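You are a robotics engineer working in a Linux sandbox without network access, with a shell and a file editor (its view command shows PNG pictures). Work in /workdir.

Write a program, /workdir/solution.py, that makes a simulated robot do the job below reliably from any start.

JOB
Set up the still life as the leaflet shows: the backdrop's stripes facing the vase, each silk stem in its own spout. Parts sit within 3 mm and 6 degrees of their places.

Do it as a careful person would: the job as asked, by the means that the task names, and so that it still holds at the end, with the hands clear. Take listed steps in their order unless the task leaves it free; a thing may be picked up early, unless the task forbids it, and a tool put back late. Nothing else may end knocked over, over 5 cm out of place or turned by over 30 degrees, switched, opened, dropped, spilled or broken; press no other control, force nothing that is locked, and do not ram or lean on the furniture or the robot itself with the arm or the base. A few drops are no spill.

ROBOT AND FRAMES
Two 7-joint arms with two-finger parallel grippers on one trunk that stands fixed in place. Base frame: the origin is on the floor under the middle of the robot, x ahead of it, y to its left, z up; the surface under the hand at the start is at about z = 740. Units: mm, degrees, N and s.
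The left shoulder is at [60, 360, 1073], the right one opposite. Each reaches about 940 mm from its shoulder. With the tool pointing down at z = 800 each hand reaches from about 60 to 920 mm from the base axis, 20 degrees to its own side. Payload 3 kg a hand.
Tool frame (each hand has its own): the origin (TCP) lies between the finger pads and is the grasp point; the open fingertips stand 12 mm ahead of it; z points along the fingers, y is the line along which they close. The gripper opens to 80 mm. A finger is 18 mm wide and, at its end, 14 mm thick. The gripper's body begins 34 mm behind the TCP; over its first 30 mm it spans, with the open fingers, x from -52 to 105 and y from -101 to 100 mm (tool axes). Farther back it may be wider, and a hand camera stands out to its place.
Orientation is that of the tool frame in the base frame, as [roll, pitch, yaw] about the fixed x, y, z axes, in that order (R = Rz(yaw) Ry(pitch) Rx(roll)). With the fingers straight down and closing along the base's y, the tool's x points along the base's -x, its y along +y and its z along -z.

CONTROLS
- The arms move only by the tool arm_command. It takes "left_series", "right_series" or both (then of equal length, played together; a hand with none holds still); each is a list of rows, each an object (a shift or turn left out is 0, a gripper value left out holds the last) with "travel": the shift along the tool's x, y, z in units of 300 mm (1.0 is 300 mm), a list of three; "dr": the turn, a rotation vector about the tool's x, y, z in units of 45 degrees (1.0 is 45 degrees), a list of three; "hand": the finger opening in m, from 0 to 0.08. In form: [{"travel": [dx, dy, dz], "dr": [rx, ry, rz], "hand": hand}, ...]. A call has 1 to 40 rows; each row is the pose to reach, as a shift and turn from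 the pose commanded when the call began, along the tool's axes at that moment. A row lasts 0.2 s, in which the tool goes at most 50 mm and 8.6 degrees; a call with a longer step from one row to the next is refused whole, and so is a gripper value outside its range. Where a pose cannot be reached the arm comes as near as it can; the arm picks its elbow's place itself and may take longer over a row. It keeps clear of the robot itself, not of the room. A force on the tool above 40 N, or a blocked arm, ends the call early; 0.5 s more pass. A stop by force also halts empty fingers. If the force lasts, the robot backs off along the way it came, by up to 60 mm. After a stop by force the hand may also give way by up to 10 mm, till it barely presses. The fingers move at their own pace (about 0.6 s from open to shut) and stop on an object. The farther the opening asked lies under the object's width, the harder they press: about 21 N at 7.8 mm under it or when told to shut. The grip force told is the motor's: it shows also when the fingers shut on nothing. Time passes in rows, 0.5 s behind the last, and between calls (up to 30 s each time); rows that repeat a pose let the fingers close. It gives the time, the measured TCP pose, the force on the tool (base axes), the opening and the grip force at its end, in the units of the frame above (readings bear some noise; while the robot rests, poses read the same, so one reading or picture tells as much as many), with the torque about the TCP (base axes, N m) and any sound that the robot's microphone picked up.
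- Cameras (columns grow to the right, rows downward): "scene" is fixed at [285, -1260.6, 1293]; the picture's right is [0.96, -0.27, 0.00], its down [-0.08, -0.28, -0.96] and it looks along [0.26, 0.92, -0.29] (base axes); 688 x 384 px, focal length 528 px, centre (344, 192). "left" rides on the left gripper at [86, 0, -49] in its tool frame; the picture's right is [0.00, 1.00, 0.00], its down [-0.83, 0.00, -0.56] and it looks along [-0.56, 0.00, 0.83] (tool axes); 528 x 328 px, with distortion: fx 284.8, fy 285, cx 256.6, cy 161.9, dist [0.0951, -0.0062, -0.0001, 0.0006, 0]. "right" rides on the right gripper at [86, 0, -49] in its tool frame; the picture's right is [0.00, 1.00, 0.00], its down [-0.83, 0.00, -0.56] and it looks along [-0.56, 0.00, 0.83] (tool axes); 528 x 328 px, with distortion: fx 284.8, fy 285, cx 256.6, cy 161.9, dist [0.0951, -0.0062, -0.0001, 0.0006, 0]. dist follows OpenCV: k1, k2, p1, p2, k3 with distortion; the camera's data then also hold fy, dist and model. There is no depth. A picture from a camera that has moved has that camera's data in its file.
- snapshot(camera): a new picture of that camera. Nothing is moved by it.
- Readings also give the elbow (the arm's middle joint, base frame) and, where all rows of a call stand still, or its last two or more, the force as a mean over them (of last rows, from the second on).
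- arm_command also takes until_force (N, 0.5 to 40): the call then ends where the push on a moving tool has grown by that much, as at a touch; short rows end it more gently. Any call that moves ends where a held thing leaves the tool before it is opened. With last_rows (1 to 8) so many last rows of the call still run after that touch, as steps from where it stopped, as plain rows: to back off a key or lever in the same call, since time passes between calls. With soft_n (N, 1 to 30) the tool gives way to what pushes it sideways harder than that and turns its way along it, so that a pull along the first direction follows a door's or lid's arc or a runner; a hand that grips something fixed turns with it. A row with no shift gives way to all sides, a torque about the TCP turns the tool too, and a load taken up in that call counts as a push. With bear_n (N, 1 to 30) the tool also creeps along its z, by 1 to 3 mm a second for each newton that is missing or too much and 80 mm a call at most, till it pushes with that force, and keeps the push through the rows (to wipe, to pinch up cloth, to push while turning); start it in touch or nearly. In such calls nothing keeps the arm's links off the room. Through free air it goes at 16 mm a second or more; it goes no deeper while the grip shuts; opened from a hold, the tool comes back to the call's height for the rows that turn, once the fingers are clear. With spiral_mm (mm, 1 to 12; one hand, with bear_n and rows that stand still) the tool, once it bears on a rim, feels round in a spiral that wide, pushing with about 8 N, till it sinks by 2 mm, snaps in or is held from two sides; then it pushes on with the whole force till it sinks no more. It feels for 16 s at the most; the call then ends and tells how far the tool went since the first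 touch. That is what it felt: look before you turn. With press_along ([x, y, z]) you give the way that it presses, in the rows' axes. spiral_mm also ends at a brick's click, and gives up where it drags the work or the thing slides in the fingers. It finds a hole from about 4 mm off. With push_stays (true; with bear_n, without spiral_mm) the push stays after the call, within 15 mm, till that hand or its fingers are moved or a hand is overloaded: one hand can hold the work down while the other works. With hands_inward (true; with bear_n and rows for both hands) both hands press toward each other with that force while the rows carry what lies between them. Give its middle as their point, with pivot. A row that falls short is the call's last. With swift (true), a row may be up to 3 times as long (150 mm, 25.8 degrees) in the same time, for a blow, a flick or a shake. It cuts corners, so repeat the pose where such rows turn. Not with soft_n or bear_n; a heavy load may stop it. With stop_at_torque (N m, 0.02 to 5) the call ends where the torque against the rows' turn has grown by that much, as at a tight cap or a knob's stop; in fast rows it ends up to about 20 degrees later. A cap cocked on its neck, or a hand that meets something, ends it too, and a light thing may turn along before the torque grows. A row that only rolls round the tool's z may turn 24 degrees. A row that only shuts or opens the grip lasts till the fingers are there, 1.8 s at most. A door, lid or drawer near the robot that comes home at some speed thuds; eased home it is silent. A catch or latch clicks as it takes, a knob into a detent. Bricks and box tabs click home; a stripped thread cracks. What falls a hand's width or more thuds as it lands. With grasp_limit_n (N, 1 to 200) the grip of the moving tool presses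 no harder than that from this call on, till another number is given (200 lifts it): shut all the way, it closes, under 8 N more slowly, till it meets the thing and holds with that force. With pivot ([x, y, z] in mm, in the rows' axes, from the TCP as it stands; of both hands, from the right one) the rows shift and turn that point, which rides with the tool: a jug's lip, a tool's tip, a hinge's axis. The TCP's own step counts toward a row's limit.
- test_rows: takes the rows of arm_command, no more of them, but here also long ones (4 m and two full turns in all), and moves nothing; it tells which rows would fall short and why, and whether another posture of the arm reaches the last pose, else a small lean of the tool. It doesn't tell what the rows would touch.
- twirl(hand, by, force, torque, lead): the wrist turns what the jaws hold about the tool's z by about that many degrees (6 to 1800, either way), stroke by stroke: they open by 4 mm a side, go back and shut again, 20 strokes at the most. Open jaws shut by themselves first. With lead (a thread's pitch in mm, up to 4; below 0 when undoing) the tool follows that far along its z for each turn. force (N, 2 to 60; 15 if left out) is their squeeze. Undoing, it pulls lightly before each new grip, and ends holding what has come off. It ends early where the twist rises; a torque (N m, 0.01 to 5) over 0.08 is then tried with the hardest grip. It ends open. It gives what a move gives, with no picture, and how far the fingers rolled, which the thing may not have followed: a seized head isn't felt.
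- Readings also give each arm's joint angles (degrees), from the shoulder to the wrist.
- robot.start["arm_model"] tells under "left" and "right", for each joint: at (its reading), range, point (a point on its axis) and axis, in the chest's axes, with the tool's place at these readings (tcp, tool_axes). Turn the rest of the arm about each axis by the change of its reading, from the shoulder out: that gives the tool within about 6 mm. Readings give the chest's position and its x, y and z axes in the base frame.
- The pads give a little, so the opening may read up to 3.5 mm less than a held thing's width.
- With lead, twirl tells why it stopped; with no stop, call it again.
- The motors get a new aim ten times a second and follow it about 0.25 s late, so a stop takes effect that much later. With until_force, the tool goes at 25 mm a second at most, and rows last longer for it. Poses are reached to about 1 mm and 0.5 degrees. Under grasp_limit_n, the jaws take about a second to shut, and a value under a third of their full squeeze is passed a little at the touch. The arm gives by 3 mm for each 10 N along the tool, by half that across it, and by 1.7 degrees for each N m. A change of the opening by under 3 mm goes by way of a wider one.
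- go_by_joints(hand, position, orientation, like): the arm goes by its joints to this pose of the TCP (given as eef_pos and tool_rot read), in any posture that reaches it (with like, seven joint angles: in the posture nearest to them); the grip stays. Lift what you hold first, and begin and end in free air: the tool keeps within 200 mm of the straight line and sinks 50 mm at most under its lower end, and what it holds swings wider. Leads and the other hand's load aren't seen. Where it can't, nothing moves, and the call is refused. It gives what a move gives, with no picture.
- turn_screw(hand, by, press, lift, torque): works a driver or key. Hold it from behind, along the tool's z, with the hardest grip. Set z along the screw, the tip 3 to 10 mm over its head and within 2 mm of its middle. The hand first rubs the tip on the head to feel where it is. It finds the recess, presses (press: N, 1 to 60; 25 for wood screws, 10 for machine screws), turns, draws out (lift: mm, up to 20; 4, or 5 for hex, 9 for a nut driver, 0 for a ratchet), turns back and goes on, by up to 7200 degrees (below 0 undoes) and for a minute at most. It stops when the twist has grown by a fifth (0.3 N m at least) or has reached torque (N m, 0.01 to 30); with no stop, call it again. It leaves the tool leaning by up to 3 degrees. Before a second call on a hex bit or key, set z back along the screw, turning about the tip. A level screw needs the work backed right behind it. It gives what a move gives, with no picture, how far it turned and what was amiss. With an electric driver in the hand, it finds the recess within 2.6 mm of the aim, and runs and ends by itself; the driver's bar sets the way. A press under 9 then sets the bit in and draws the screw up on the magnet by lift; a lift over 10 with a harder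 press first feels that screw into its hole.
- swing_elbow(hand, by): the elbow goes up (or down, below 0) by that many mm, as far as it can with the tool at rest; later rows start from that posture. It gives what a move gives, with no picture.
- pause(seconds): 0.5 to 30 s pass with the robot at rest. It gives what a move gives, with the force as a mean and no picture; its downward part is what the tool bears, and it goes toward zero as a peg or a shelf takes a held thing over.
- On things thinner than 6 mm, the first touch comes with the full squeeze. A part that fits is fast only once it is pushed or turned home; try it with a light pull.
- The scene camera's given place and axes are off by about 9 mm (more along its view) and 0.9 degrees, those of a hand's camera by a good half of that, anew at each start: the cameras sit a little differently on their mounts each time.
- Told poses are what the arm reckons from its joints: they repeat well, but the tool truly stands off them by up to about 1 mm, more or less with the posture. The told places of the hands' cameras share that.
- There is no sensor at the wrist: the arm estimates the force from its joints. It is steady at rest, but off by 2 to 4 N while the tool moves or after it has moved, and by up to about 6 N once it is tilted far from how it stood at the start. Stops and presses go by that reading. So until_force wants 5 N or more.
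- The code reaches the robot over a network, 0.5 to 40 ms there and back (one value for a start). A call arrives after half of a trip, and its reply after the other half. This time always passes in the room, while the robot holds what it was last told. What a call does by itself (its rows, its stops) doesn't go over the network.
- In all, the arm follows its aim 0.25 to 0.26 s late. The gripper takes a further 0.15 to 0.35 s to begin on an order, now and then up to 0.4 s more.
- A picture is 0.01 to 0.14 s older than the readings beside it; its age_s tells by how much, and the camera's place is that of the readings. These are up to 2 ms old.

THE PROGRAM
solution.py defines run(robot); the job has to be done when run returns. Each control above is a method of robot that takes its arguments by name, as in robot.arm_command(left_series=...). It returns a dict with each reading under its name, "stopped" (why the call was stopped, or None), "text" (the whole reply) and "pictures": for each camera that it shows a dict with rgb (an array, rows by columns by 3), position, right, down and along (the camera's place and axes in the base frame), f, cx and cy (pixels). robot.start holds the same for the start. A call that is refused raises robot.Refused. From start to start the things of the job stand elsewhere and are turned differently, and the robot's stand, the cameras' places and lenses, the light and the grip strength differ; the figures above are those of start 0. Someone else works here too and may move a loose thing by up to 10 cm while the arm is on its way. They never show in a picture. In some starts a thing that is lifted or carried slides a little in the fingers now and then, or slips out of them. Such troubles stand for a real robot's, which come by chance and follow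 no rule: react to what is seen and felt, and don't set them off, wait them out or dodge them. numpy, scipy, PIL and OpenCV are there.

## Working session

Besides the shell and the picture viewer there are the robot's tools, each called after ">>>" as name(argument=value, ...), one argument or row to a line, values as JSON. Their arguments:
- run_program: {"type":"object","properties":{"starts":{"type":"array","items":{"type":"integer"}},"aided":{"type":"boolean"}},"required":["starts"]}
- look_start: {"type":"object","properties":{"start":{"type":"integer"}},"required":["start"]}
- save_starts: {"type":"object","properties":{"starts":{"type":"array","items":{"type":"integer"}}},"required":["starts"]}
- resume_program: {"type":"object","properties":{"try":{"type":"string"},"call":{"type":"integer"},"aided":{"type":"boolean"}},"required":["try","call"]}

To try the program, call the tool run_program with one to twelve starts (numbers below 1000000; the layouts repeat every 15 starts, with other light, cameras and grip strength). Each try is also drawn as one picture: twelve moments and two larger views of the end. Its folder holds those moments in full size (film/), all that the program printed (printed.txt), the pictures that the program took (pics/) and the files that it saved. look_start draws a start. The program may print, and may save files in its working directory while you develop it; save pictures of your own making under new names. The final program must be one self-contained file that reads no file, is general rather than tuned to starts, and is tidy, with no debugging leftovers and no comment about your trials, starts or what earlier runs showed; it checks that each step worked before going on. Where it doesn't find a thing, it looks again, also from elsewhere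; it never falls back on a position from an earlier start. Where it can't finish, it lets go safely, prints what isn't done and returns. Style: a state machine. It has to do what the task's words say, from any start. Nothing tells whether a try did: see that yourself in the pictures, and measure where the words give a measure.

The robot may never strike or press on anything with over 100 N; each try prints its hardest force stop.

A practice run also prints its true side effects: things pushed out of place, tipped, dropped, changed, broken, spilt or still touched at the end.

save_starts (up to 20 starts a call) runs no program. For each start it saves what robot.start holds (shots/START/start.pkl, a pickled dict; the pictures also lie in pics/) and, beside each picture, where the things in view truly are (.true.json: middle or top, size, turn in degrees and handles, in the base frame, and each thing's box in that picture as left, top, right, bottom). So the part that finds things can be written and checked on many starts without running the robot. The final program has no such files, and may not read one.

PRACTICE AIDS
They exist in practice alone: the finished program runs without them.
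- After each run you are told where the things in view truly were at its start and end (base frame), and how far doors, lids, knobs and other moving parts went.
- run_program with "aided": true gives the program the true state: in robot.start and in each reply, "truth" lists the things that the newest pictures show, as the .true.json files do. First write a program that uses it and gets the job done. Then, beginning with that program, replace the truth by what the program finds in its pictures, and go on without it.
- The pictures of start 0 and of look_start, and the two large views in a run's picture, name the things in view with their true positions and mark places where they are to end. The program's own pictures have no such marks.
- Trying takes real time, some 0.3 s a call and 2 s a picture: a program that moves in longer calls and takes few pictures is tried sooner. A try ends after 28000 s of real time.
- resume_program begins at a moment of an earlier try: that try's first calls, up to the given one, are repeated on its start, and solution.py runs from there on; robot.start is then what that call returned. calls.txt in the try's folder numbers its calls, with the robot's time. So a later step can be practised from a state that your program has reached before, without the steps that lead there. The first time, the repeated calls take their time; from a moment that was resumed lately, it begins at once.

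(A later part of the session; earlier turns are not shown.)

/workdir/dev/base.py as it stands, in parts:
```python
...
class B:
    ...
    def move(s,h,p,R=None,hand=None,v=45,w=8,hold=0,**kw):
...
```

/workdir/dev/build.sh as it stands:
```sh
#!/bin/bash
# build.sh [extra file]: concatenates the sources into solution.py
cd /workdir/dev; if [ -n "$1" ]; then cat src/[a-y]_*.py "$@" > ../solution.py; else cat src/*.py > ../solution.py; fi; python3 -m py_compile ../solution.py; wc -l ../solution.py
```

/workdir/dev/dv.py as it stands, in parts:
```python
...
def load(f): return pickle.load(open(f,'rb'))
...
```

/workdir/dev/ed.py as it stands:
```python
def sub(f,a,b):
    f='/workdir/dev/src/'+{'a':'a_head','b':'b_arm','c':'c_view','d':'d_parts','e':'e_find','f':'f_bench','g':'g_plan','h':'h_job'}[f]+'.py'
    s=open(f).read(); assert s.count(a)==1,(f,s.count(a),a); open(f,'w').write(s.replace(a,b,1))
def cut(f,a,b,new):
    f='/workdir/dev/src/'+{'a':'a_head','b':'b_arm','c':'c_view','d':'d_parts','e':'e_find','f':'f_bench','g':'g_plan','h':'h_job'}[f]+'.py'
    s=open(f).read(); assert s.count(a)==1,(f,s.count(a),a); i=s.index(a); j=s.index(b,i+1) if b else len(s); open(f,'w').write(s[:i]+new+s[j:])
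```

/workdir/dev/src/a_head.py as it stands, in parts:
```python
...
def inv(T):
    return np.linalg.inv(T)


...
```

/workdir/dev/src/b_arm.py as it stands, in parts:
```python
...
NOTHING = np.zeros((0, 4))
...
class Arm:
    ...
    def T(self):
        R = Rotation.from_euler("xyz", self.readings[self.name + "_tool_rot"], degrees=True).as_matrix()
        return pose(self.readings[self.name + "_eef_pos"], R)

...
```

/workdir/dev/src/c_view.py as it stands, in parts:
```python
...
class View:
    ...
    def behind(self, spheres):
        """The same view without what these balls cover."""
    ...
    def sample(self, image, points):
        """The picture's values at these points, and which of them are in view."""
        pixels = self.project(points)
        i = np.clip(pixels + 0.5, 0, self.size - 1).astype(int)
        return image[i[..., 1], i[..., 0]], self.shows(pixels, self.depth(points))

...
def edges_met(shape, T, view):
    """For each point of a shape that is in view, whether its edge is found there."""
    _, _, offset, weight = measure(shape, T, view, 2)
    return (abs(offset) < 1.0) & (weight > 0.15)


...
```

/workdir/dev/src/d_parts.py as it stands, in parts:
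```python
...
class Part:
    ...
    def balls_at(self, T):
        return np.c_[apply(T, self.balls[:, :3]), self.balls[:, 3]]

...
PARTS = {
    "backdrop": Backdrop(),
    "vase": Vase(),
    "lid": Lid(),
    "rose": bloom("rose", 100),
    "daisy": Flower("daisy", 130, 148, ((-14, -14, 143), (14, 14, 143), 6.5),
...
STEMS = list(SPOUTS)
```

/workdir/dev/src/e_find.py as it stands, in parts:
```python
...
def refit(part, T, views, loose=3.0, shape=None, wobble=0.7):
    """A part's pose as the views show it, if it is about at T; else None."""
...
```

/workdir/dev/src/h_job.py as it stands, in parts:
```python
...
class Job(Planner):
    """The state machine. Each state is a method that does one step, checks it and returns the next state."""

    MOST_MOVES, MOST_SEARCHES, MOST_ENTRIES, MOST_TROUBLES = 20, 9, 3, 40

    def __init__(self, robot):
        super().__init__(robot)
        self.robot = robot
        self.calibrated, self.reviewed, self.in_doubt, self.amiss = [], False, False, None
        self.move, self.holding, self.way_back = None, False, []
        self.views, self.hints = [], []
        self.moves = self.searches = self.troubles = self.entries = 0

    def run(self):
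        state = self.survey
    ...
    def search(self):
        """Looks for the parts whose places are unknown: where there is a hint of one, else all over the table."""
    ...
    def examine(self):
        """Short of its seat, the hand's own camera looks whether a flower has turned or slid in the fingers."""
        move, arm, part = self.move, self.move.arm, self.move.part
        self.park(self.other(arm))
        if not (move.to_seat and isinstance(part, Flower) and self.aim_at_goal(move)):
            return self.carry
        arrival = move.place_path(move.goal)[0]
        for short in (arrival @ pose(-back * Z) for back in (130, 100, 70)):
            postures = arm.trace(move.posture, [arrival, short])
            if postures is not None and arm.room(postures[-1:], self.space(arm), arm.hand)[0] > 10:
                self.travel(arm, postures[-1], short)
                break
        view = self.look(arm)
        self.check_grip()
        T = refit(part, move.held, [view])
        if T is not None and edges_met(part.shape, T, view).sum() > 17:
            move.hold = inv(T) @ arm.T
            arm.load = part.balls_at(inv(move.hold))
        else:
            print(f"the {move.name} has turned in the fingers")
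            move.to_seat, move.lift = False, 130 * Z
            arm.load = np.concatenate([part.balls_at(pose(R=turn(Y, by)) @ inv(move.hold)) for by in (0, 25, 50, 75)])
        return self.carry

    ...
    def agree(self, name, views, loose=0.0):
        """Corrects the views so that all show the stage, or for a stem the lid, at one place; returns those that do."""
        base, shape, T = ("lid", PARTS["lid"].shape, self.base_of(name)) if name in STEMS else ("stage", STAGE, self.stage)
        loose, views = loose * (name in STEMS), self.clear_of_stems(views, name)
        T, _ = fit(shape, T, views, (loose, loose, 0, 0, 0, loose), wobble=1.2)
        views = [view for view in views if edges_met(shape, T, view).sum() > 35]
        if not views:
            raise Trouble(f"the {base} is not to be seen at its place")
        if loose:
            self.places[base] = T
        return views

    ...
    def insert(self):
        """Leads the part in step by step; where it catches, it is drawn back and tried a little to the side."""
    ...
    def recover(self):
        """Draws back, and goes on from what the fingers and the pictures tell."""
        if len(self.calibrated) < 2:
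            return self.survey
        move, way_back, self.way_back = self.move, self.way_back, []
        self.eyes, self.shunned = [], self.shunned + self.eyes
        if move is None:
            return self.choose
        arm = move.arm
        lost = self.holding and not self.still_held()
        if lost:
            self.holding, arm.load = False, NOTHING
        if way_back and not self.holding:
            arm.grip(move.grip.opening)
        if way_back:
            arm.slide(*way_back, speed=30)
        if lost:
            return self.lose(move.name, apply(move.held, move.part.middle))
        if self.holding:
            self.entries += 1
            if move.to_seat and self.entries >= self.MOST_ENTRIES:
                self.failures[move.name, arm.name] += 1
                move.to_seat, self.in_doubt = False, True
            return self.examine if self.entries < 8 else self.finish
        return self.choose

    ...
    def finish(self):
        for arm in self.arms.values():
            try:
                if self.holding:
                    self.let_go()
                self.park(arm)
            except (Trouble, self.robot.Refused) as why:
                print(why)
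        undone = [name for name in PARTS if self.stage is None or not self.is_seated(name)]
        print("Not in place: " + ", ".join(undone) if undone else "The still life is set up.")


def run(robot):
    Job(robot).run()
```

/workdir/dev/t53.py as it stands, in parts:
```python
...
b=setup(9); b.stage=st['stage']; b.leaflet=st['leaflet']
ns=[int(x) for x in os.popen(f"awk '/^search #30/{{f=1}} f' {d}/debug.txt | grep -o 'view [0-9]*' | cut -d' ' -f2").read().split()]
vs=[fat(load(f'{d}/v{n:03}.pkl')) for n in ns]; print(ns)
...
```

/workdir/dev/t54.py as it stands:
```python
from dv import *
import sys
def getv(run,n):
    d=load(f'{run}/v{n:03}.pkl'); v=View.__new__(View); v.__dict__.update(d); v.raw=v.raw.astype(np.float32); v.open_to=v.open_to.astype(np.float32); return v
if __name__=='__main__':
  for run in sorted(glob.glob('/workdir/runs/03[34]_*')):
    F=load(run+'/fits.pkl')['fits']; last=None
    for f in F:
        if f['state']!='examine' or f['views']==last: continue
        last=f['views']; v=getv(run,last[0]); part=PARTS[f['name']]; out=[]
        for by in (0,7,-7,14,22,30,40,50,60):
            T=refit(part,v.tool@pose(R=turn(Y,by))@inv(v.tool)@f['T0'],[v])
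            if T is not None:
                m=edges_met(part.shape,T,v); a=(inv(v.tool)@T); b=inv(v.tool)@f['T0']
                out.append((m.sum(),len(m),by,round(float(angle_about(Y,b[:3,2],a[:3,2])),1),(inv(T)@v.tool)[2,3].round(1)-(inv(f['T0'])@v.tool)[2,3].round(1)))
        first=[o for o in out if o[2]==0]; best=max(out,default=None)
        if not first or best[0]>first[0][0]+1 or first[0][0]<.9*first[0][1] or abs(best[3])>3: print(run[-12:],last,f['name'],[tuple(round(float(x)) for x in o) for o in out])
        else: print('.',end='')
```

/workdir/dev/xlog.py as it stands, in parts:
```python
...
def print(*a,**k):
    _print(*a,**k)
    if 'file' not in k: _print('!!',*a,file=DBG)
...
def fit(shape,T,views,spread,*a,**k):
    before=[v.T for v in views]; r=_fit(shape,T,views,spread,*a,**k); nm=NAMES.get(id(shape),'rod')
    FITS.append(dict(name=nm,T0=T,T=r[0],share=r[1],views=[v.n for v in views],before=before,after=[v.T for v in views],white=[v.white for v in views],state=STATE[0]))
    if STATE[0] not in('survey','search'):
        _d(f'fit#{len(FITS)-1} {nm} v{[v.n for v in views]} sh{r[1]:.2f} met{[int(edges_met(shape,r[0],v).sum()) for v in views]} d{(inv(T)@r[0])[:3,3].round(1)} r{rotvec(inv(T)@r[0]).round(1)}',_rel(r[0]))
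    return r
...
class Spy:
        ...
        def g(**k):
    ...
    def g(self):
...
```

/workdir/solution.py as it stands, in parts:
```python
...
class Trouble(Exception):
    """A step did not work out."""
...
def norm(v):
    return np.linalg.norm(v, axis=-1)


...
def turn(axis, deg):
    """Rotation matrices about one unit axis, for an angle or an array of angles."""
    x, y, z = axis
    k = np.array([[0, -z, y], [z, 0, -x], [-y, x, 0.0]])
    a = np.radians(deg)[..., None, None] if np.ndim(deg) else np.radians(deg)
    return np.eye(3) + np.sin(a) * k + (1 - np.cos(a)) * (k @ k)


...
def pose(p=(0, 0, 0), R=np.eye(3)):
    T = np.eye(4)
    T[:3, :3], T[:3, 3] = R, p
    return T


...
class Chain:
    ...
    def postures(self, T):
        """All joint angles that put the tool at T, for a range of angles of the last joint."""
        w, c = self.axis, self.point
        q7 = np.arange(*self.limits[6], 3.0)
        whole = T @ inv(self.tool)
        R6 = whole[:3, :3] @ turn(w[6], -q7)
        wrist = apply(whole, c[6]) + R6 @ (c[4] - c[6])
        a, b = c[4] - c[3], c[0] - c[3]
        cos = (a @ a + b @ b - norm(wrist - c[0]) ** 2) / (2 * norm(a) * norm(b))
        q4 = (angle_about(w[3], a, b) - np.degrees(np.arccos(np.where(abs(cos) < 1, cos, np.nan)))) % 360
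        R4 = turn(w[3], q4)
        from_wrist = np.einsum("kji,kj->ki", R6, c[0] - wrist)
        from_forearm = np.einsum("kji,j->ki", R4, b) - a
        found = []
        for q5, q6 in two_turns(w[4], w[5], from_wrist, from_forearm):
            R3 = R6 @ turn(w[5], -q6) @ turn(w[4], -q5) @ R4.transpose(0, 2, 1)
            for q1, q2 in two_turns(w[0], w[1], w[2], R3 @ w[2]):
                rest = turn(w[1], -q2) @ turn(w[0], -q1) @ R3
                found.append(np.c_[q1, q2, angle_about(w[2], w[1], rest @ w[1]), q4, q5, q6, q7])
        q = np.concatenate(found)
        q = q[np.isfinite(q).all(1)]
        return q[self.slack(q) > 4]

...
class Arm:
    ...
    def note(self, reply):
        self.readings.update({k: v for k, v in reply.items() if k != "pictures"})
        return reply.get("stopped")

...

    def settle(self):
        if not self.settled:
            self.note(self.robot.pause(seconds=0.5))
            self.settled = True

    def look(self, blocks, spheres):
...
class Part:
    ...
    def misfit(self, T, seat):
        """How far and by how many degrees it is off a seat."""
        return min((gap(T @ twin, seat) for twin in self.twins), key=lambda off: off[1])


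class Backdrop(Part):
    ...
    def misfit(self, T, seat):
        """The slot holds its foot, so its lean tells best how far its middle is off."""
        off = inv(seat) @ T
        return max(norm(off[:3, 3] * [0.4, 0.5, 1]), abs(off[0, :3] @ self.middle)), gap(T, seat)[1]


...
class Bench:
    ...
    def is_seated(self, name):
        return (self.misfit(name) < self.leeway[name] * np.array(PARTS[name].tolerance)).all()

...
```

```bash
cd /workdir/dev; cat > t56.py <<'EOF'
from t54 import *
import re
n_in=n_out=0; first=[0,0]
for run in sorted(glob.glob('/workdir/runs/03[134]_*')):
    F=load(run+'/fits.pkl')['fits']; L=open(run+'/debug.txt').read().split('\n')
    for k,l in enumerate(L):
        if not l.startswith('insert') or l.split()[5] not in STEMS: continue
        name=l.split()[5]
        j=max(j for j in range(k) if re.search(r'fit#\d+ lid',L[j])); i=int(re.search(r'fit#(\d+)',L[j])[1]); f,g=F[i],F[i+1]
        e=next(j for j in range(k+1,len(L)) if not L[j].startswith('  .')); tries=sum('cmd' in x for x in L[k+1:e])
        own=getv(run,f['views'][-1]); told=own.T; own.T=f['after'][-1]; last=[x for x in F[i+1:i+5] if x['name']==name and x['state']=='align'][-1]
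        if not own.sample(own.raw,last['T'][:3,3])[1]: continue
        m=edges_met(PARTS['lid'].shape,f['T'],own); used=own.n in g['views']
        if used: n_in+=1; first[0]+=tries==1; continue
        n_out+=1; first[1]+=tries==1
        b=refit(PARTS[name],last['T'],[own],3,wobble=0)
        print(run[-12:],name,'lid met',m.sum(),len(m),'corr',(inv(own.tool)[:3,:3]@(own.T[:3,3]-told[:3,3])).round(1),'dy',None if b is None else (inv(own.tool)[:3,:3]@(b[:3,3]-last['T'][:3,3]))[1].round(1),'cmds',tries) if tries>1 or b is None or abs((inv(own.tool)[:3,:3]@(b[:3,3]-last['T'][:3,3]))[1])>1.2 else None
print(n_in,n_out,first)
EOF
python3 t56.py
```

```text
031_start267 rose lid met 6 14 corr [-0.3  0.5  0. ] dy -1.9 cmds 1
031_start273 daisy lid met 34 75 corr [-0.   0.1 -1.3] dy -1.5 cmds 1
031_start275 rose lid met 6 7 corr [-0.4 -0.4  0.1] dy 1.8 cmds 1
031_start275 daisy lid met 16 19 corr [ 0.6  2.  -0. ] dy 1.9 cmds 1
031_start276 daisy lid met 35 63 corr [0.2 0.2 0.3] dy -1.9 cmds 1
031_start276 poppy lid met 19 23 corr [-0.7 -0.2  0. ] dy -1.7 cmds 1
031_start278 daisy lid met 28 44 corr [-0.7 -0.9 -0.2] dy -4.4 cmds 7
031_start280 daisy lid met 27 50 corr [-0.3  0.4 -0.1] dy 2.5 cmds 1
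033_start284 daisy lid met 29 73 corr [ 0.9  1.6 -1.3] dy -1.5 cmds 1
033_start286 rose lid met 28 32 corr [ 0.   0.1 -0.4] dy 1.7 cmds 1
033_start287 daisy lid met 21 34 corr [ 0.7 -0.5  0. ] dy 1.2 cmds 1
033_start288 poppy lid met 31 39 corr [-0.6  0.1 -0.2] dy -1.7 cmds 1
033_start297 poppy lid met 34 45 corr [-0.5 -0.8  0.1] dy -1.2 cmds 1
033_start312 daisy lid met 32 75 corr [ 0.1 -0.3  0.9] dy -1.5 cmds 1
033_start312 poppy lid met 17 29 corr [-0.3 -0.7  0.2] dy -3.0 cmds 9
033_start324 daisy lid met 9 35 corr [ 0.2 -0.1  0.2] dy -3.9 cmds 1
033_start324 fern lid met 4 13 corr [ 0.2 -0.1  0. ] dy -3.3 cmds 1
034_start289 poppy lid met 12 21 corr [-0.7 -0.6 -0.6] dy -2.9 cmds 9
034_start327 poppy lid met 29 42 corr [-0.7 -0.5 -1.3] dy -2.9 cmds 7
034_start369 rose lid met 0 0 corr [-0. -0.  0.] dy 1.1 cmds 9
034_start369 fern lid met 19 26 corr [-0.3  1.   0.6] dy -1.4 cmds 1
034_start399 fern lid met 26 43 corr [ 1.1  0.6 -0.7] dy -2.3 cmds 3
33 40 [33, 34]
```

```bash
cd /workdir/dev; cat > t57.py <<'EOF'
from t54 import *
import re
R=[]
for run in sorted(glob.glob('/workdir/runs/03[134]_*')):
    F=load(run+'/fits.pkl')['fits']; L=open(run+'/debug.txt').read().split('\n')
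    for k,l in enumerate(L):
        if not l.startswith('insert') or l.split()[5] not in STEMS: continue
        name=l.split()[5]
        j=max(j for j in range(k) if re.search(r'fit#\d+ lid',L[j])); i=int(re.search(r'fit#(\d+)',L[j])[1]); f,g=F[i],F[i+1]
        e=next(j for j in range(k+1,len(L)) if not L[j].startswith('  .')); tries=sum('cmd' in x for x in L[k+1:e])
        own=getv(run,f['views'][-1]); told=own.T; last=[x for x in F[i+1:i+5] if x['name']==name and x['state']=='align'][-1]
        if not own.sample(own.raw,last['T'][:3,3])[1]: continue
        own=own.behind(np.concatenate([NOTHING]+[PARTS[n].balls_at(f['T']@PARTS[n].seat) for n in STEMS[:STEMS.index(name)]]))
        sh=PARTS['lid'].shape; own.T=f['after'][-1]; m0=edges_met(sh,f['T'],own); own.T=told
        fit(sh,f['T'],[own],np.zeros(6),(24,16,10),wobble=1.5); fit(sh,f['T'],[own],np.zeros(6),wobble=1.2)
        m=edges_met(sh,f['T'],own); b=refit(PARTS[name],last['T'],[own],3,wobble=0)
        dy=np.nan if b is None else (inv(own.tool)[:3,:3]@(b[:3,3]-last['T'][:3,3]))[1]
        R.append((m0.sum(),m.sum(),len(m),dy,tries))
        if tries>1 or not abs(dy)<1.6 or m.mean()<.5: print(run[-12:],own.n,name,m0.sum(),'->',m.sum(),len(m),'corr',(inv(own.tool)[:3,:3]@(own.T[:3,3]-told[:3,3])).round(1),'dy',round(dy,1),'cmds',tries)
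R=np.array(R); print(len(R),R[:,:3].mean(0))
EOF
python3 t57.py 2>&1 | grep -v Warn
```

```text
  if tries>1 or not abs(dy)<1.6 or m.mean()<.5: print(run[-12:],own.n,name,m0.sum(),'->',m.sum(),len(m),'corr',(inv(own.tool)[:3,:3]@(own.T[:3,3]-told[:3,3])).round(1),'dy',round(dy,1),'cmds',tries)
  ret = ret.dtype.type(ret / rcount)
031_start273 106 daisy 34 -> 35 75 corr [-0.   0.2 -1.3] dy -1.5 cmds 1
031_start275 84 rose 6 -> 7 7 corr [-0.4 -0.5  0.1] dy 1.7 cmds 1
031_start275 97 daisy 16 -> 17 19 corr [0.5 2.1 0.2] dy 2.0 cmds 1
031_start276 79 daisy 35 -> 37 63 corr [0.2 0.1 0.3] dy -1.9 cmds 1
031_start276 90 poppy 19 -> 18 23 corr [-0.7 -0.2  0.1] dy -1.7 cmds 1
031_start278 111 daisy 28 -> 26 44 corr [-0.6 -0.9 -0.3] dy -4.5 cmds 7
031_start278 124 poppy 57 -> 54 111 corr [ 0.6  0.5 -1.2] dy -0.1 cmds 1
031_start280 81 daisy 27 -> 27 50 corr [-0.3  0.4 -0.1] dy 2.5 cmds 1
033_start286 81 rose 28 -> 29 33 corr [ 0.   0.1 -0.5] dy 1.7 cmds 1
033_start288 146 poppy 31 -> 31 39 corr [-0.6  0.1 -0.2] dy -1.7 cmds 1
033_start312 160 daisy 32 -> 33 75 corr [ 0.1 -0.3  0.9] dy -1.5 cmds 1
033_start312 172 poppy 17 -> 18 28 corr [-0.5 -0.7  0.6] dy -3.0 cmds 9
034_start289 114 poppy 12 -> 16 21 corr [-0.6 -0.7 -1.8] dy -3.0 cmds 9
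034_start327 131 poppy 29 -> 29 42 corr [-0.6 -0.5 -1.5] dy -2.9 cmds 7
034_start369 79 rose 0 -> 0 0 corr [ 0. -0.  0.] dy 1.1 cmds 9
034_start399 185 fern 26 -> 25 43 corr [ 1.1  0.6 -0.7] dy -2.3 cmds 3
73 [37.93 39.52 55.74]
```

```bash
cd /workdir/dev; cat > /tmp/e3.py <<'EOF'
import sys; sys.path.insert(0,'/workdir/dev')
from ed import *
cut('h','''        T, _ = fit(shape, T, views, (loose, loose, 0, 0, 0, loose), wobble=1.2)''','''        if not views:
            raise Trouble(f"the {base} is not''','''        close = [view for view in views if norm(view.eye - T[:3, 3]) < 110]
        if close:
            fit(shape, T, close, np.zeros(6), (24, 16, 10), wobble=1.5)
        T, _ = fit(shape, T, views, (loose, loose, 0, 0, 0, loose), wobble=1.2)
        met = [edges_met(shape, T, view) for view in views]
        views = [view for view, m in zip(views, met) if m.sum() > (min(max(5, 0.4 * len(m)), 35) if view in close else 35)]
''')
cut('h','''        T = refit(part, move.held, [view])
        if T is not None and edges_met''','''            move.hold = inv(T) @ arm.T
''','''        found = []
        for by in (0, 15):
            T = refit(part, arm.T @ pose(R=turn(Y, by)) @ inv(move.hold), [view])
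            met = [] if T is None else edges_met(part.shape, T, view)
            found.append((np.mean(met) - by / 100 if sum(met) > 17 else 0, T))
        share, T = max(found, key=lambda option: option[0])
        if share > 0.45:
''')
sub('h','''        arm = move.arm
        lost = self.holding''','''        arm = move.arm
        arm.wait(1.5)
        lost = self.holding''')
sub('b','''    def settle(self):
        if not self.settled:
            self.note(self.robot.pause(seconds=0.5))
            self.settled = True
''','''    def wait(self, seconds):
        self.note(self.robot.pause(seconds=seconds))
        self.settled = True

    def settle(self):
        if not self.settled:
            self.wait(0.5)
''')
cut('h','''        undone = [name''','''def run(robot)''','''        undone = [name for name in PARTS if self.stage is None or not self.is_seated(name)]
        rough = [name for name in PARTS if name not in undone and (self.misfit(name) > self.ROUGH[name in STEMS]).any()]
        for words, names in (("Not in place: ", undone), ("Only roughly in place: ", rough)):
            if names:
                print(words + ", ".join(names))
        if not undone + rough:
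            print("The still life is set up.")


''')
sub('h','''MOST_TROUBLES = 20, 9, 3, 40
''','''MOST_TROUBLES = 20, 9, 3, 40
    # From what misfit on a part is reported: a solid one, and a stem with the play of its spout.
    ROUGH = ((3, 6), (5, 10))
''')
EOF
python3 /tmp/e3.py; ./build.sh xlog.py; python3 -m pyflakes ../solution.py | head; grep -n "3, 60\|def agree" -A12 src/h_job.py | head -30
```

```text
2405 ../solution.py
243:    def agree(self, name, views, loose=0.0):
244-        """Corrects the views so that all show the stage, or for a stem the lid, at one place; returns those that do."""
245-        base, shape, T = ("lid", PARTS["lid"].shape, self.base_of(name)) if name in STEMS else ("stage", STAGE, self.stage)
246-        loose, views = loose * (name in STEMS), self.clear_of_stems(views, name)
247-        close = [view for view in views if norm(view.eye - T[:3, 3]) < 110]
248-        if close:
249-            fit(shape, T, close, np.zeros(6), (24, 16, 10), wobble=1.5)
250-        T, _ = fit(shape, T, views, (loose, loose, 0, 0, 0, loose), wobble=1.2)
251-        met = [edges_met(shape, T, view) for view in views]
252-        views = [view for view, m in zip(views, met) if m.sum() > (min(max(5, 0.4 * len(m)), 35) if view in close else 35)]
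253-        if not views:
254-            raise Trouble(f"the {base} is not to be seen at its place")
255-        if loose:
python3.13: No module named pyflakes
```

>>> run_program(
  starts=[300,301,302,303,305,306,307,308,310,311,313,314],
  aided=true,
)

```text
start 300: the program ran to its end; ended at 864 s after 565 calls; force stops 0; side effects: none; picture: runs/035_start300/film.png
truly, at the start (base frame, mm): striped backdrop middle [605.0, 315.0, 877.0], turned 0.0 degrees; flat vase middle [483.0, -76.0, 796.0], turned 134.0 degrees; five spout lid middle [530.0, -335.0, 776.0], turned -21.0 degrees; silk fern middle [665.0, 200.0, 835.0], turned -90.0 degrees; silk daisy middle [433.0, 67.0, 754.0], turned 86.0 degrees; silk rose middle [448.0, 132.0, 759.0], turned 4.0 degrees; silk poppy middle [823.0, 125.0, 753.0], turned 149.0 degrees; silk leaf sprig middle [544.0, 200.0, 834.0], turned -90.0 degrees
truly, at the end (base frame, mm): striped backdrop middle [713.0, -25.0, 893.0], turned -90.0 degrees; flat vase middle [634.0, -25.0, 812.0], turned 88.0 degrees; five spout lid middle [634.0, -25.0, 871.0], turned 89.0 degrees; silk fern middle [635.0, 52.0, 928.0], turned -88.0 degrees; silk daisy middle [634.0, 16.0, 935.0], turned 101.0 degrees; silk rose middle [633.0, -22.0, 934.0], turned 1.0 degrees; silk poppy middle [633.0, -67.0, 938.0], turned 124.0 degrees; silk leaf sprig middle [632.0, -101.0, 927.0], turned -90.0 degrees
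insert: the fern does not go in
The still life is set up.
stage [654.67 -23.97 767.98] calls 565 real 988

start 301: the program ran to its end; ended at 863 s after 563 calls; force stops 0; side effects: none; picture: runs/035_start301/film.png
truly, at the start (base frame, mm): striped backdrop middle [605.0, 265.0, 877.0], turned 0.0 degrees; flat vase middle [675.0, -320.0, 796.0], turned 78.0 degrees; five spout lid middle [463.0, -157.0, 776.0], turned -139.0 degrees; silk fern middle [665.0, 150.0, 835.0], turned -90.0 degrees; silk daisy middle [452.0, 45.0, 761.0], turned -65.0 degrees; silk rose middle [474.0, 87.0, 759.0], turned 101.0 degrees; silk poppy middle [606.0, -89.0, 778.0], turned -12.0 degrees; silk leaf sprig middle [544.0, 150.0, 834.0], turned -90.0 degrees; still life stage middle [655.0, -75.0, 771.0], turned -90.0 degrees; still life board middle [605.0, -75.0, 766.0], turned -90.0 degrees
truly, at the end (base frame, mm): striped backdrop middle [713.0, -75.0, 893.0], turned -90.0 degrees; flat vase middle [633.0, -76.0, 812.0], turned 89.0 degrees; five spout lid middle [634.0, -77.0, 871.0], turned -92.0 degrees; silk fern middle [636.0, 0.0, 928.0], turned -92.0 degrees; silk daisy middle [635.0, -35.0, 935.0], turned -171.0 degrees; silk rose middle [633.0, -81.0, 934.0], turned 48.0 degrees; silk poppy middle [632.0, -119.0, 937.0], turned -9.0 degrees; silk leaf sprig middle [632.0, -153.0, 926.0], turned -85.0 degrees
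The still life is set up.
stage [654.96 -75.03 767.99] calls 563 real 964

start 302: the program ran to its end; ended at 1103 s after 741 calls; force stops 0; side effects: none; picture: runs/035_start302/film.png
truly, at the start (base frame, mm): striped backdrop middle [705.0, 365.0, 877.0], turned 0.0 degrees; flat vase middle [769.0, -263.0, 796.0], turned 178.0 degrees; five spout lid middle [544.0, -181.0, 776.0], turned -120.0 degrees; silk fern middle [765.0, 250.0, 835.0], turned -90.0 degrees; silk daisy middle [569.0, 177.0, 759.0], turned -36.0 degrees; silk rose middle [587.0, 4.0, 765.0], turned -140.0 degrees; silk poppy middle [587.0, 74.0, 758.0], turned -179.0 degrees; silk leaf sprig middle [644.0, 250.0, 834.0], turned -90.0 degrees; still life board middle [705.0, 25.0, 766.0], turned -90.0 degrees
truly, at the end (base frame, mm): striped backdrop middle [813.0, 24.0, 893.0], turned -90.0 degrees; flat vase middle [733.0, 24.0, 812.0], turned 89.0 degrees; five spout lid middle [733.0, 24.0, 871.0], turned 89.0 degrees; silk fern middle [735.0, 101.0, 928.0], turned -88.0 degrees; silk daisy middle [734.0, 65.0, 936.0], turned 142.0 degrees; silk rose middle [730.0, 21.0, 934.0], turned -9.0 degrees; silk poppy middle [732.0, -18.0, 938.0], turned -40.0 degrees; silk leaf sprig middle [732.0, -52.0, 927.0], turned -94.0 degrees
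the poppy has turned in the fingers
the poppy is not where it should be
examine: the right arm was stopped on its way: stopped (right hand): the held thing left the tool; the commanded pose is now the measured one
the poppy is not where it should be
The still life is set up.
stage [754.92  24.33 767.92] calls 741 real 1218

start 303: the program ran to its end; ended at 2101 s after 1432 calls; force stops 0; side effects: none; picture: runs/035_start303/film.png
truly, at the start (base frame, mm): striped backdrop middle [605.0, 365.0, 877.0], turned 0.0 degrees; flat vase middle [651.0, -301.0, 796.0], turned 97.0 degrees; five spout lid middle [488.0, -308.0, 776.0], turned -138.0 degrees; silk fern middle [665.0, 250.0, 835.0], turned -90.0 degrees; silk daisy middle [432.0, 173.0, 754.0], turned 110.0 degrees; silk rose middle [783.0, 209.0, 757.0], turned -31.0 degrees; silk poppy middle [610.0, 288.0, 766.0], turned -63.0 degrees; silk leaf sprig middle [544.0, 250.0, 834.0], turned -90.0 degrees; still life stage middle [655.0, 25.0, 771.0], turned -90.0 degrees; still life board middle [605.0, 25.0, 766.0], turned -90.0 degrees
truly, at the end (base frame, mm): striped backdrop middle [713.0, 24.0, 893.0], turned -90.0 degrees; flat vase middle [634.0, 26.0, 812.0], turned 91.0 degrees; five spout lid middle [634.0, 26.0, 871.0], turned 92.0 degrees; silk fern middle [632.0, 103.0, 928.0], turned -82.0 degrees; silk daisy middle [633.0, 68.0, 935.0], turned 95.0 degrees; silk rose middle [633.0, 29.0, 934.0], turned 151.0 degrees; silk poppy middle [636.0, -16.0, 937.0], turned -2.0 degrees; silk leaf sprig middle [637.0, -50.0, 927.0], turned -90.0 degrees
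The still life is set up.
stage [655.05  24.8  767.98] calls 1432 real 2296

start 305: the program ran to its end; ended at 1110 s after 710 calls; force stops 0; side effects: none; picture: runs/035_start305/film.png
truly, at the start (base frame, mm): striped backdrop middle [655.0, 265.0, 877.0], turned 0.0 degrees; five spout lid middle [469.0, -123.0, 771.0], turned -68.0 degrees; silk fern middle [715.0, 150.0, 835.0], turned -90.0 degrees; silk daisy middle [487.0, 6.0, 759.0], turned 179.0 degrees; silk rose middle [581.0, 0.0, 765.0], turned 71.0 degrees; silk poppy middle [848.0, -22.0, 759.0], turned -12.0 degrees; silk leaf sprig middle [594.0, 150.0, 834.0], turned -90.0 degrees; still life board middle [655.0, -75.0, 766.0], turned -90.0 degrees
truly, at the end (base frame, mm): striped backdrop middle [760.0, -75.0, 893.0], turned -90.0 degrees; flat vase middle [682.0, -73.0, 812.0], turned 90.0 degrees; five spout lid middle [683.0, -73.0, 871.0], turned 92.0 degrees; silk fern middle [680.0, 3.0, 928.0], turned -89.0 degrees; silk daisy middle [682.0, -32.0, 935.0], turned -174.0 degrees; silk rose middle [678.0, -75.0, 934.0], turned 15.0 degrees; silk poppy middle [684.0, -116.0, 938.0], turned 82.0 degrees; silk leaf sprig middle [685.0, -150.0, 926.0], turned -93.0 degrees
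grasp: the poppy does not come along: stopped in row 6 (right hand): the held thing left the tool; the commanded pose is now the measured one
the poppy is not where it should be
insert: the backdrop does not go in
align: the daisy is not to be made out in the hand
grasp: the poppy does not come along: None
the poppy is not where it should be
The still life is set up.
stage [704.6  -75.27 768.04] calls 710 real 1219

start 306: the program ran to its end; ended at 864 s after 572 calls; force stops 0; side effects: none; picture: runs/035_start306/film.png
truly, at the start (base frame, mm): striped backdrop middle [555.0, 415.0, 877.0], turned 0.0 degrees; flat vase middle [613.0, -291.0, 796.0], turned 86.0 degrees; five spout lid middle [432.0, -243.0, 776.0], turned -118.0 degrees; silk fern middle [615.0, 300.0, 835.0], turned -90.0 degrees; silk daisy middle [397.0, 97.0, 759.0], turned -47.0 degrees; silk rose middle [647.0, 371.0, 819.0], turned -174.0 degrees; silk poppy middle [389.0, 143.0, 759.0], turned 60.0 degrees; silk leaf sprig middle [494.0, 300.0, 834.0], turned -90.0 degrees; still life board middle [555.0, 75.0, 766.0], turned -90.0 degrees; still life stage middle [605.0, 75.0, 771.0], turned -90.0 degrees
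truly, at the end (base frame, mm): striped backdrop middle [663.0, 75.0, 893.0], turned -90.0 degrees; flat vase middle [584.0, 77.0, 812.0], turned 91.0 degrees; five spout lid middle [584.0, 77.0, 871.0], turned -89.0 degrees; silk fern middle [583.0, 154.0, 928.0], turned -87.0 degrees; silk daisy middle [584.0, 118.0, 935.0], turned -131.0 degrees; silk rose middle [587.0, 78.0, 934.0], turned 72.0 degrees; silk poppy middle [585.0, 34.0, 937.0], turned 13.0 degrees; silk leaf sprig middle [585.0, 1.0, 927.0], turned -87.0 degrees
grasp: the lid does not come along: None
the lid is not where it should be
The still life is set up.
stage [605.16  74.57 767.99] calls 572 real 973

start 307: the program ran to its end; ended at 1000 s after 657 calls; force stops 0; side effects: none; picture: runs/035_start307/film.png
truly, at the start (base frame, mm): striped backdrop middle [605.0, 365.0, 877.0], turned 0.0 degrees; flat vase middle [508.0, -35.0, 796.0], turned 168.0 degrees; five spout lid middle [565.0, -283.0, 776.0], turned -55.0 degrees; silk fern middle [665.0, 250.0, 835.0], turned -90.0 degrees; silk daisy middle [521.0, 318.0, 826.0], turned -12.0 degrees; silk rose middle [529.0, 131.0, 765.0], turned 90.0 degrees; silk poppy middle [819.0, 161.0, 753.0], turned 42.0 degrees; silk leaf sprig middle [544.0, 250.0, 833.0], turned -93.0 degrees; still life stage middle [655.0, 25.0, 771.0], turned -90.0 degrees; still life board middle [605.0, 25.0, 766.0], turned -90.0 degrees; flower leaflet middle [937.0, -219.0, 873.0], turned -88.0 degrees
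truly, at the end (base frame, mm): striped backdrop middle [713.0, 25.0, 893.0], turned -90.0 degrees; flat vase middle [633.0, 26.0, 812.0], turned 93.0 degrees; five spout lid middle [633.0, 26.0, 871.0], turned 93.0 degrees; silk fern middle [629.0, 103.0, 928.0], turned -86.0 degrees; silk daisy middle [631.0, 68.0, 935.0], turned 20.0 degrees; silk rose middle [634.0, 29.0, 934.0], turned 7.0 degrees; silk poppy middle [636.0, -16.0, 938.0], turned 135.0 degrees; silk leaf sprig middle [638.0, -49.0, 927.0], turned -83.0 degrees
the sprig is not where it should be
The still life is set up.
stage [655.29  25.74 768.  ] calls 657 real 1098

start 308: the program ran to its end; ended at 868 s after 577 calls; force stops 0; side effects: none; picture: runs/035_start308/film.png
truly, at the start (base frame, mm): striped backdrop middle [605.0, 215.0, 877.0], turned 0.0 degrees; flat vase middle [742.0, -362.0, 796.0], turned -121.0 degrees; five spout lid middle [797.0, -224.0, 768.0], turned 89.0 degrees; silk fern middle [665.0, 100.0, 835.0], turned -90.0 degrees; silk daisy middle [425.0, -26.0, 753.0], turned 94.0 degrees; silk rose middle [829.0, 158.0, 751.0], turned 60.0 degrees; silk poppy middle [527.0, -142.0, 772.0], turned 142.0 degrees; silk leaf sprig middle [544.0, 100.0, 834.0], turned -90.0 degrees; still life stage middle [655.0, -125.0, 771.0], turned -90.0 degrees; still life board middle [605.0, -125.0, 766.0], turned -90.0 degrees
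truly, at the end (base frame, mm): striped backdrop middle [713.0, -125.0, 893.0], turned -90.0 degrees; flat vase middle [634.0, -125.0, 812.0], turned -90.0 degrees; five spout lid middle [633.0, -125.0, 871.0], turned 90.0 degrees; silk fern middle [634.0, -48.0, 928.0], turned -87.0 degrees; silk daisy middle [633.0, -83.0, 935.0], turned 90.0 degrees; silk rose middle [631.0, -128.0, 934.0], turned 117.0 degrees; silk poppy middle [633.0, -167.0, 937.0], turned -4.0 degrees; silk leaf sprig middle [633.0, -201.0, 927.0], turned -91.0 degrees
the vase is not where it should be
The still life is set up.
stage [ 655.3  -125.67  768.04] calls 577 real 979

start 310: the program ran to its end; ended at 948 s after 660 calls; force stops 0; side effects: none; picture: runs/035_start310/film.png
truly, at the start (base frame, mm): striped backdrop middle [605.0, 215.0, 877.0], turned 0.0 degrees; flat vase middle [621.0, -494.0, 796.0], turned 1.0 degrees; five spout lid middle [677.0, -395.0, 776.0], turned -75.0 degrees; silk fern middle [665.0, 100.0, 835.0], turned -90.0 degrees; silk daisy middle [495.0, -195.0, 765.0], turned -169.0 degrees; silk rose middle [527.0, 18.0, 819.0], turned -104.0 degrees; silk poppy middle [541.0, -124.0, 764.0], turned 85.0 degrees; silk leaf sprig middle [544.0, 100.0, 834.0], turned -90.0 degrees; still life stage middle [655.0, -125.0, 771.0], turned -90.0 degrees; flower leaflet middle [911.0, -375.0, 873.0], turned -97.0 degrees; still life board middle [605.0, -125.0, 766.0], turned -90.0 degrees
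truly, at the end (base frame, mm): striped backdrop middle [713.0, -124.0, 893.0], turned -90.0 degrees; flat vase middle [633.0, -123.0, 812.0], turned 91.0 degrees; five spout lid middle [633.0, -123.0, 871.0], turned -90.0 degrees; silk fern middle [633.0, -46.0, 928.0], turned -88.0 degrees; silk daisy middle [633.0, -82.0, 935.0], turned 105.0 degrees; silk rose middle [636.0, -121.0, 934.0], turned 97.0 degrees; silk poppy middle [634.0, -166.0, 937.0], turned 13.0 degrees; silk leaf sprig middle [633.0, -199.0, 926.0], turned -83.0 degrees
The still life is set up.
stage [ 655.05 -124.99  768.01] calls 660 real 1053

start 311: the program ran to its end; ended at 890 s after 603 calls; force stops 0; side effects: none; picture: runs/035_start311/film.png
truly, at the start (base frame, mm): striped backdrop middle [655.0, 365.0, 877.0], turned 0.0 degrees; flat vase middle [491.0, -34.0, 796.0], turned -103.0 degrees; five spout lid middle [581.0, -301.0, 776.0], turned -127.0 degrees; silk fern middle [715.0, 250.0, 835.0], turned -90.0 degrees; silk daisy middle [497.0, 279.0, 759.0], turned 139.0 degrees; silk rose middle [562.0, 186.0, 765.0], turned -179.0 degrees; silk poppy middle [828.0, 210.0, 759.0], turned -7.0 degrees; silk leaf sprig middle [594.0, 250.0, 834.0], turned -90.0 degrees; still life stage middle [705.0, 25.0, 771.0], turned -90.0 degrees; still life board middle [655.0, 25.0, 766.0], turned -90.0 degrees
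truly, at the end (base frame, mm): striped backdrop middle [763.0, 25.0, 893.0], turned -90.0 degrees; flat vase middle [683.0, 23.0, 812.0], turned -90.0 degrees; five spout lid middle [683.0, 23.0, 871.0], turned 91.0 degrees; silk fern middle [682.0, 100.0, 928.0], turned -87.0 degrees; silk daisy middle [682.0, 64.0, 936.0], turned 131.0 degrees; silk rose middle [679.0, 23.0, 934.0], turned 7.0 degrees; silk poppy middle [684.0, -20.0, 938.0], turned 90.0 degrees; silk leaf sprig middle [684.0, -53.0, 926.0], turned -91.0 degrees
the poppy is not where it should be
The still life is set up.
stage [705.86  25.78 768.03] calls 603 real 981

start 313: the program ran to its end; ended at 750 s after 517 calls; force stops 0; side effects: none; picture: runs/035_start313/film.png
truly, at the start (base frame, mm): striped backdrop middle [655.0, 315.0, 877.0], turned 0.0 degrees; flat vase middle [752.0, -376.0, 796.0], turned -151.0 degrees; five spout lid middle [582.0, -186.0, 776.0], turned -105.0 degrees; silk fern middle [715.0, 200.0, 835.0], turned -90.0 degrees; silk daisy middle [561.0, -33.0, 765.0], turned -141.0 degrees; silk rose middle [520.0, 113.0, 758.0], turned 104.0 degrees; silk poppy middle [661.0, 388.0, 753.0], turned -74.0 degrees; silk leaf sprig middle [594.0, 200.0, 834.0], turned -90.0 degrees; still life stage middle [705.0, -25.0, 771.0], turned -90.0 degrees; still life board middle [655.0, -25.0, 766.0], turned -90.0 degrees
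truly, at the end (base frame, mm): striped backdrop middle [763.0, -24.0, 893.0], turned -90.0 degrees; flat vase middle [683.0, -26.0, 812.0], turned -90.0 degrees; five spout lid middle [683.0, -27.0, 871.0], turned -90.0 degrees; silk fern middle [683.0, 50.0, 928.0], turned -86.0 degrees; silk daisy middle [683.0, 14.0, 935.0], turned 115.0 degrees; silk rose middle [680.0, -25.0, 934.0], turned 2.0 degrees; silk poppy middle [684.0, -69.0, 938.0], turned 133.0 degrees; silk leaf sprig middle [683.0, -103.0, 926.0], turned -86.0 degrees
The still life is set up.
stage [705.06 -24.94 767.98] calls 517 real 844

start 314: the program ran to its end; ended at 971 s after 654 calls; force stops 0; side effects: none; picture: runs/035_start314/film.png
truly, at the start (base frame, mm): striped backdrop middle [605.0, 365.0, 877.0], turned 0.0 degrees; flat vase middle [676.0, -193.0, 796.0], turned 69.0 degrees; five spout lid middle [515.0, -106.0, 776.0], turned -46.0 degrees; silk fern middle [665.0, 250.0, 835.0], turned -90.0 degrees; silk daisy middle [528.0, 12.0, 765.0], turned 2.0 degrees; silk rose middle [801.0, 108.0, 752.0], turned 179.0 degrees; silk poppy middle [536.0, 117.0, 764.0], turned 106.0 degrees; silk leaf sprig middle [544.0, 250.0, 834.0], turned -90.0 degrees; still life stage middle [655.0, 25.0, 771.0], turned -90.0 degrees; still life board middle [605.0, 25.0, 766.0], turned -90.0 degrees
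truly, at the end (base frame, mm): striped backdrop middle [713.0, 26.0, 893.0], turned -90.0 degrees; flat vase middle [633.0, 24.0, 812.0], turned 89.0 degrees; five spout lid middle [633.0, 25.0, 871.0], turned 88.0 degrees; silk fern middle [636.0, 102.0, 928.0], turned -91.0 degrees; silk daisy middle [634.0, 66.0, 935.0], turned 83.0 degrees; silk rose middle [631.0, 26.0, 934.0], turned 78.0 degrees; silk poppy middle [631.0, -18.0, 937.0], turned 3.0 degrees; silk leaf sprig middle [630.0, -51.0, 926.0], turned -87.0 degrees
The still life is set up.
stage [654.88  25.23 768.01] calls 654 real 1066
```

```bash
cd /workdir/dev; cat > t58.py <<'EOF'
import re,glob,sys
for run in sorted(glob.glob('/workdir/runs/'+sys.argv[1]+'_*')):
    L=open(run+'/debug.txt').read().split('\n'); out={}
    for k,l in enumerate(L):
        m=re.match(r'  \. place (\w+) .*\[ *([\d.]+) +([\d.]+) *\]$',l)
        if m and m[1] in sys.argv[2:] and float(m[2])<12 and 'true' in L[k+1]:
            t=re.search(r'\[(.*)\] (\S+) (\S+)',L[k+1]); c=[float(x) for x in t[1].split()]
            y=re.search(r'y\[(.*?)\]',l)[1].split(); z=re.search(r'z\[(.*?)\]',l)[1].split(); import math
            yaw=math.degrees(math.atan(-float(y[0])/float(y[1]))); ty=(float(t[2]))%180-90
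            out.setdefault(m[1],[]).append(f"{m[2]}/{m[3]}{'*' if 'SEATED' in l else ''}"+(f"({yaw:+.0f}|{ty:+.0f})" if m[1]!='backdrop' else f"({c[0]-58:+.1f})"))
    print(run[-3:],*[k[0]+': '+' '.join(v) for k,v in out.items()],sep='  ')
EOF
python3 t58.py '03[45]' sprig fern; python3 t58.py '03[45]' backdrop
```

```text
289  s: 2.1/6.6(+5|+4)  f: 2./3.6*(-4|-2)
327  s: 2.3/4.6*(-3|-3)  f: 2.3/4.3*(-4|-3)
354  s: 1.6/3.7*(+1|+0)  f: 1.8/5.3*(-5|-6)
369  s: 1.7/3.9*(+1|-1) 2.1/4.6*(+2|+1)  f: 1.8/6.8(-7|-8)
384
399  s: 1.9/4.2*(+1|+0) 2.4/4.7*(+3|+1)  f: 1.3/4.5*(-2|-4)
300  s: 1.7/4.6*(-2|-2) 2.4/5.1*(+2|+0)  f: 1.9/4.4*(-0|+2)
301  s: 1.1/4.2*(+1|+0) 2.1/7.2*(+6|+5)  f: 2.3/4.9*(-4|-2) 1.7/5.*(-6|-2)
302  s: 1.6/4.5*(-3|-4)  f: 1.6/4.*(-0|+2) 2.7/4.3*(-2|+2)
303  s: 1.8/4.5*(-1|-11) 2.4/4.5*(+2|+0)  f: 1.6/4.5*(+4|+7)
305  s: 1.9/4.3*(-1|-2)  f: 1.8/4.3*(-0|+1)
306  s: 1.7/5.*(+4|+1)  f: 2./4.2*(+1|+3)
307  s: 1.9/4.7*(+7|+14) 1.3/4.7*(+7|+7) 2.2/4.7*(+7|+7)  f: 2.3/4.1*(+3|+5) 2./4.2*(+2|+4)
308  s: 2.3/4.3*(-1|-2)  f: 1.8/3.8*(+1|+3)
310  s: 2.1/5.9*(+7|+6) 2.1/5.6*(+5|+7)  f: 2.1/4.4*(+1|+2)
311  s: 2.2/3.9*(+1|-2)  f: 2./4.3*(+2|+3)
313  s: 2./4.7*(+4|+3) 2.8/5.1*(+2|+4)  f: 1.8/4.4*(+3|+4)
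314  s: 2.4/5.*(+2|+2)  f: 2.4/4.5*(-2|-1)
289  b: 5.3/2.4(+4.8)
327  b: 4./1.8(+3.3)
354  b: 0.7/0.2*(-0.1) 0.4/0.5*(-0.1)
369  b: 0.7/0.1*(-0.5) 0.6/0.2*(-0.5)
384  b: 0.4/0.2*(+0.3)
399  b: 1.8/0.8*(-1.2) 3.3/1.5(-3.2)
300  b: 0.1/0.2*(+1.3)
301  b: 0.6/0.4*(+0.0) 0.7/0.4*(+0.0)
302  b: 2.4/1.1(+2.1) 2.6/1.2(+2.1)
303  b: 6./2.8(+4.9)
305  b: 1.2/0.6*(-1.6)
306  b: 0.7/0.3*(-0.2)
307  b: 1.1/0.7*(-0.3) 0.6/0.4*(-0.3)
308  b: 0.3/0.3*(-0.3)
310  b: 5.9/2.7(-6.1)
311  b: 4.6/2.1(-4.9) 1.2/0.2*(-0.9) 0.2/0.3*(-0.9)
313  b: 0.2/0.2*(-0.1)
314  b: 4.9/2.3(-4.9) 3.7/1.7(+3.1)
```

```bash
cd /workdir/dev; grep "^fetch" ../runs/035_start303/debug.txt | awk '{print $2,$6,$7,$8,$9}' | tr '\n' ';'; echo; grep "T\[" ../runs/035_start303/debug.txt | tail -44 | sed 's/  */ /g; s/F\[[^]]*\]//; s/cmd//' | cut -c1-110 | awk 'NR<=22'
```

```text
#308 rose left ASIDE c97;#334 backdrop left seat c50;#407 backdrop left seat c56;#454 backdrop left seat c64;#501 backdrop left seat c65;#795 vase right seat c54;#959 lid right seat c56;#1007 rose right seat c105;#1058 daisy left seat c96;#1116 poppy left ASIDE c187;#1147 poppy right seat c77;#1201 sprig right seat c188;#1250 sprig right seat c116;#1303 fern left seat c97;#1389 sprig right seat c163;
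 . #369  left rows3 op2.9  T[ 57.9 -1.8 126. ] yaw-90 B[ 57.7 -1.6 125.4] yaw-90 
 . #371  left rows5 op5.4  T[ 58.9 -0.8 125. ] yaw-90 B[ 57.8 -1.4 124.2] yaw-90 
 . #373  left rows5 op9.0  T[ 59.9 -0.8 125. ] yaw-90 B[ 57.8 -1.4 124.2] yaw-90 
 . #375  left rows5 op44.3  T[ 62.9 -0.8 125. ] yaw-90 B[ 57.8 -1.4 124.2] yaw-90 
 . #377  left rows6 op44.3  T[ 62.9 -0.8 125. ] yaw-90 B[ 58.4 -3.1 174.6] yaw-90 
 . #416  left rows4 op2.9  T[ 57.9 -0.8 125. ] yaw-90 B[ 57.9 1. 125.9] yaw-90 
 . #418  left rows5 op5.4  T[ 58.9 -0.8 125. ] yaw-90 B[ 58.4 0.1 124.9] yaw-90 
 . #420  left rows5 op9.0  T[ 59.9 -0.8 125. ] yaw-90 B[ 58.4 0.1 124.9] yaw-90 
 . #422  left rows5 op44.3  T[ 59.9 -0.8 125. ] yaw-90 B[ 58.4 0.1 124.9] yaw-90 
 . #424  left rows6 op44.3  T[ 59.9 -0.8 125. ] yaw-90 B[ 57.7 1. 176.3] yaw-90 
 . #463  left rows4 op2.9  T[ 57.9 -0.8 125. ] yaw-90 B[ 57.9 0.9 126.3] yaw-90 
 . #465  left rows5 op5.4  T[ 58.9 -0.8 125. ] yaw-90 B[ 58.3 0.1 125.1] yaw-90 
 . #467  left rows5 op9.0  T[ 59.9 -0.8 125. ] yaw-90 B[ 58.3 -0. 125.2] yaw-90 
 . #469  left rows5 op44.3  T[ 62.9 -0.8 125. ] yaw-90 B[ 58.3 -0. 125.2] yaw-90 
 . #471  left rows6 op44.3  T[ 62.9 -0.8 125. ] yaw-90 B[ 58.1 0.6 176.6] yaw-90 
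 . #510  left rows4 op2.9  T[ 57.9 -0.8 125. ] yaw-90 B[ 57.7 0.9 125.9] yaw-90 
 . #512  left rows5 op5.4  T[ 57.9 -0.8 125. ] yaw-90 B[ 57.4 0. 124.6] yaw-90 
 . #514  left rows5 op9.0  T[ 57.9 -0.8 125. ] yaw-90 B[ 57.4 0. 124.6] yaw-90 
 . #516  left rows5 op44.3  T[ 57.9 -0.8 125. ] yaw-90 B[ 57.4 0. 124.6] yaw-90 
 . #518  left rows6 op44.3  T[ 57.9 -0.8 125. ] yaw-90 B[ 57.8 0.8 175.9] yaw-90 
 . #1208  right rows4 op10.8  T[-111.1 225.2 66. ] yaw-90 B[-123.7 195.3 78.7] yaw-87 
 . #1210  right rows10 op10.8  T[-111.1 225.2 66. ] yaw-90 B[-111. 224.9 65.2] yaw-87 
```

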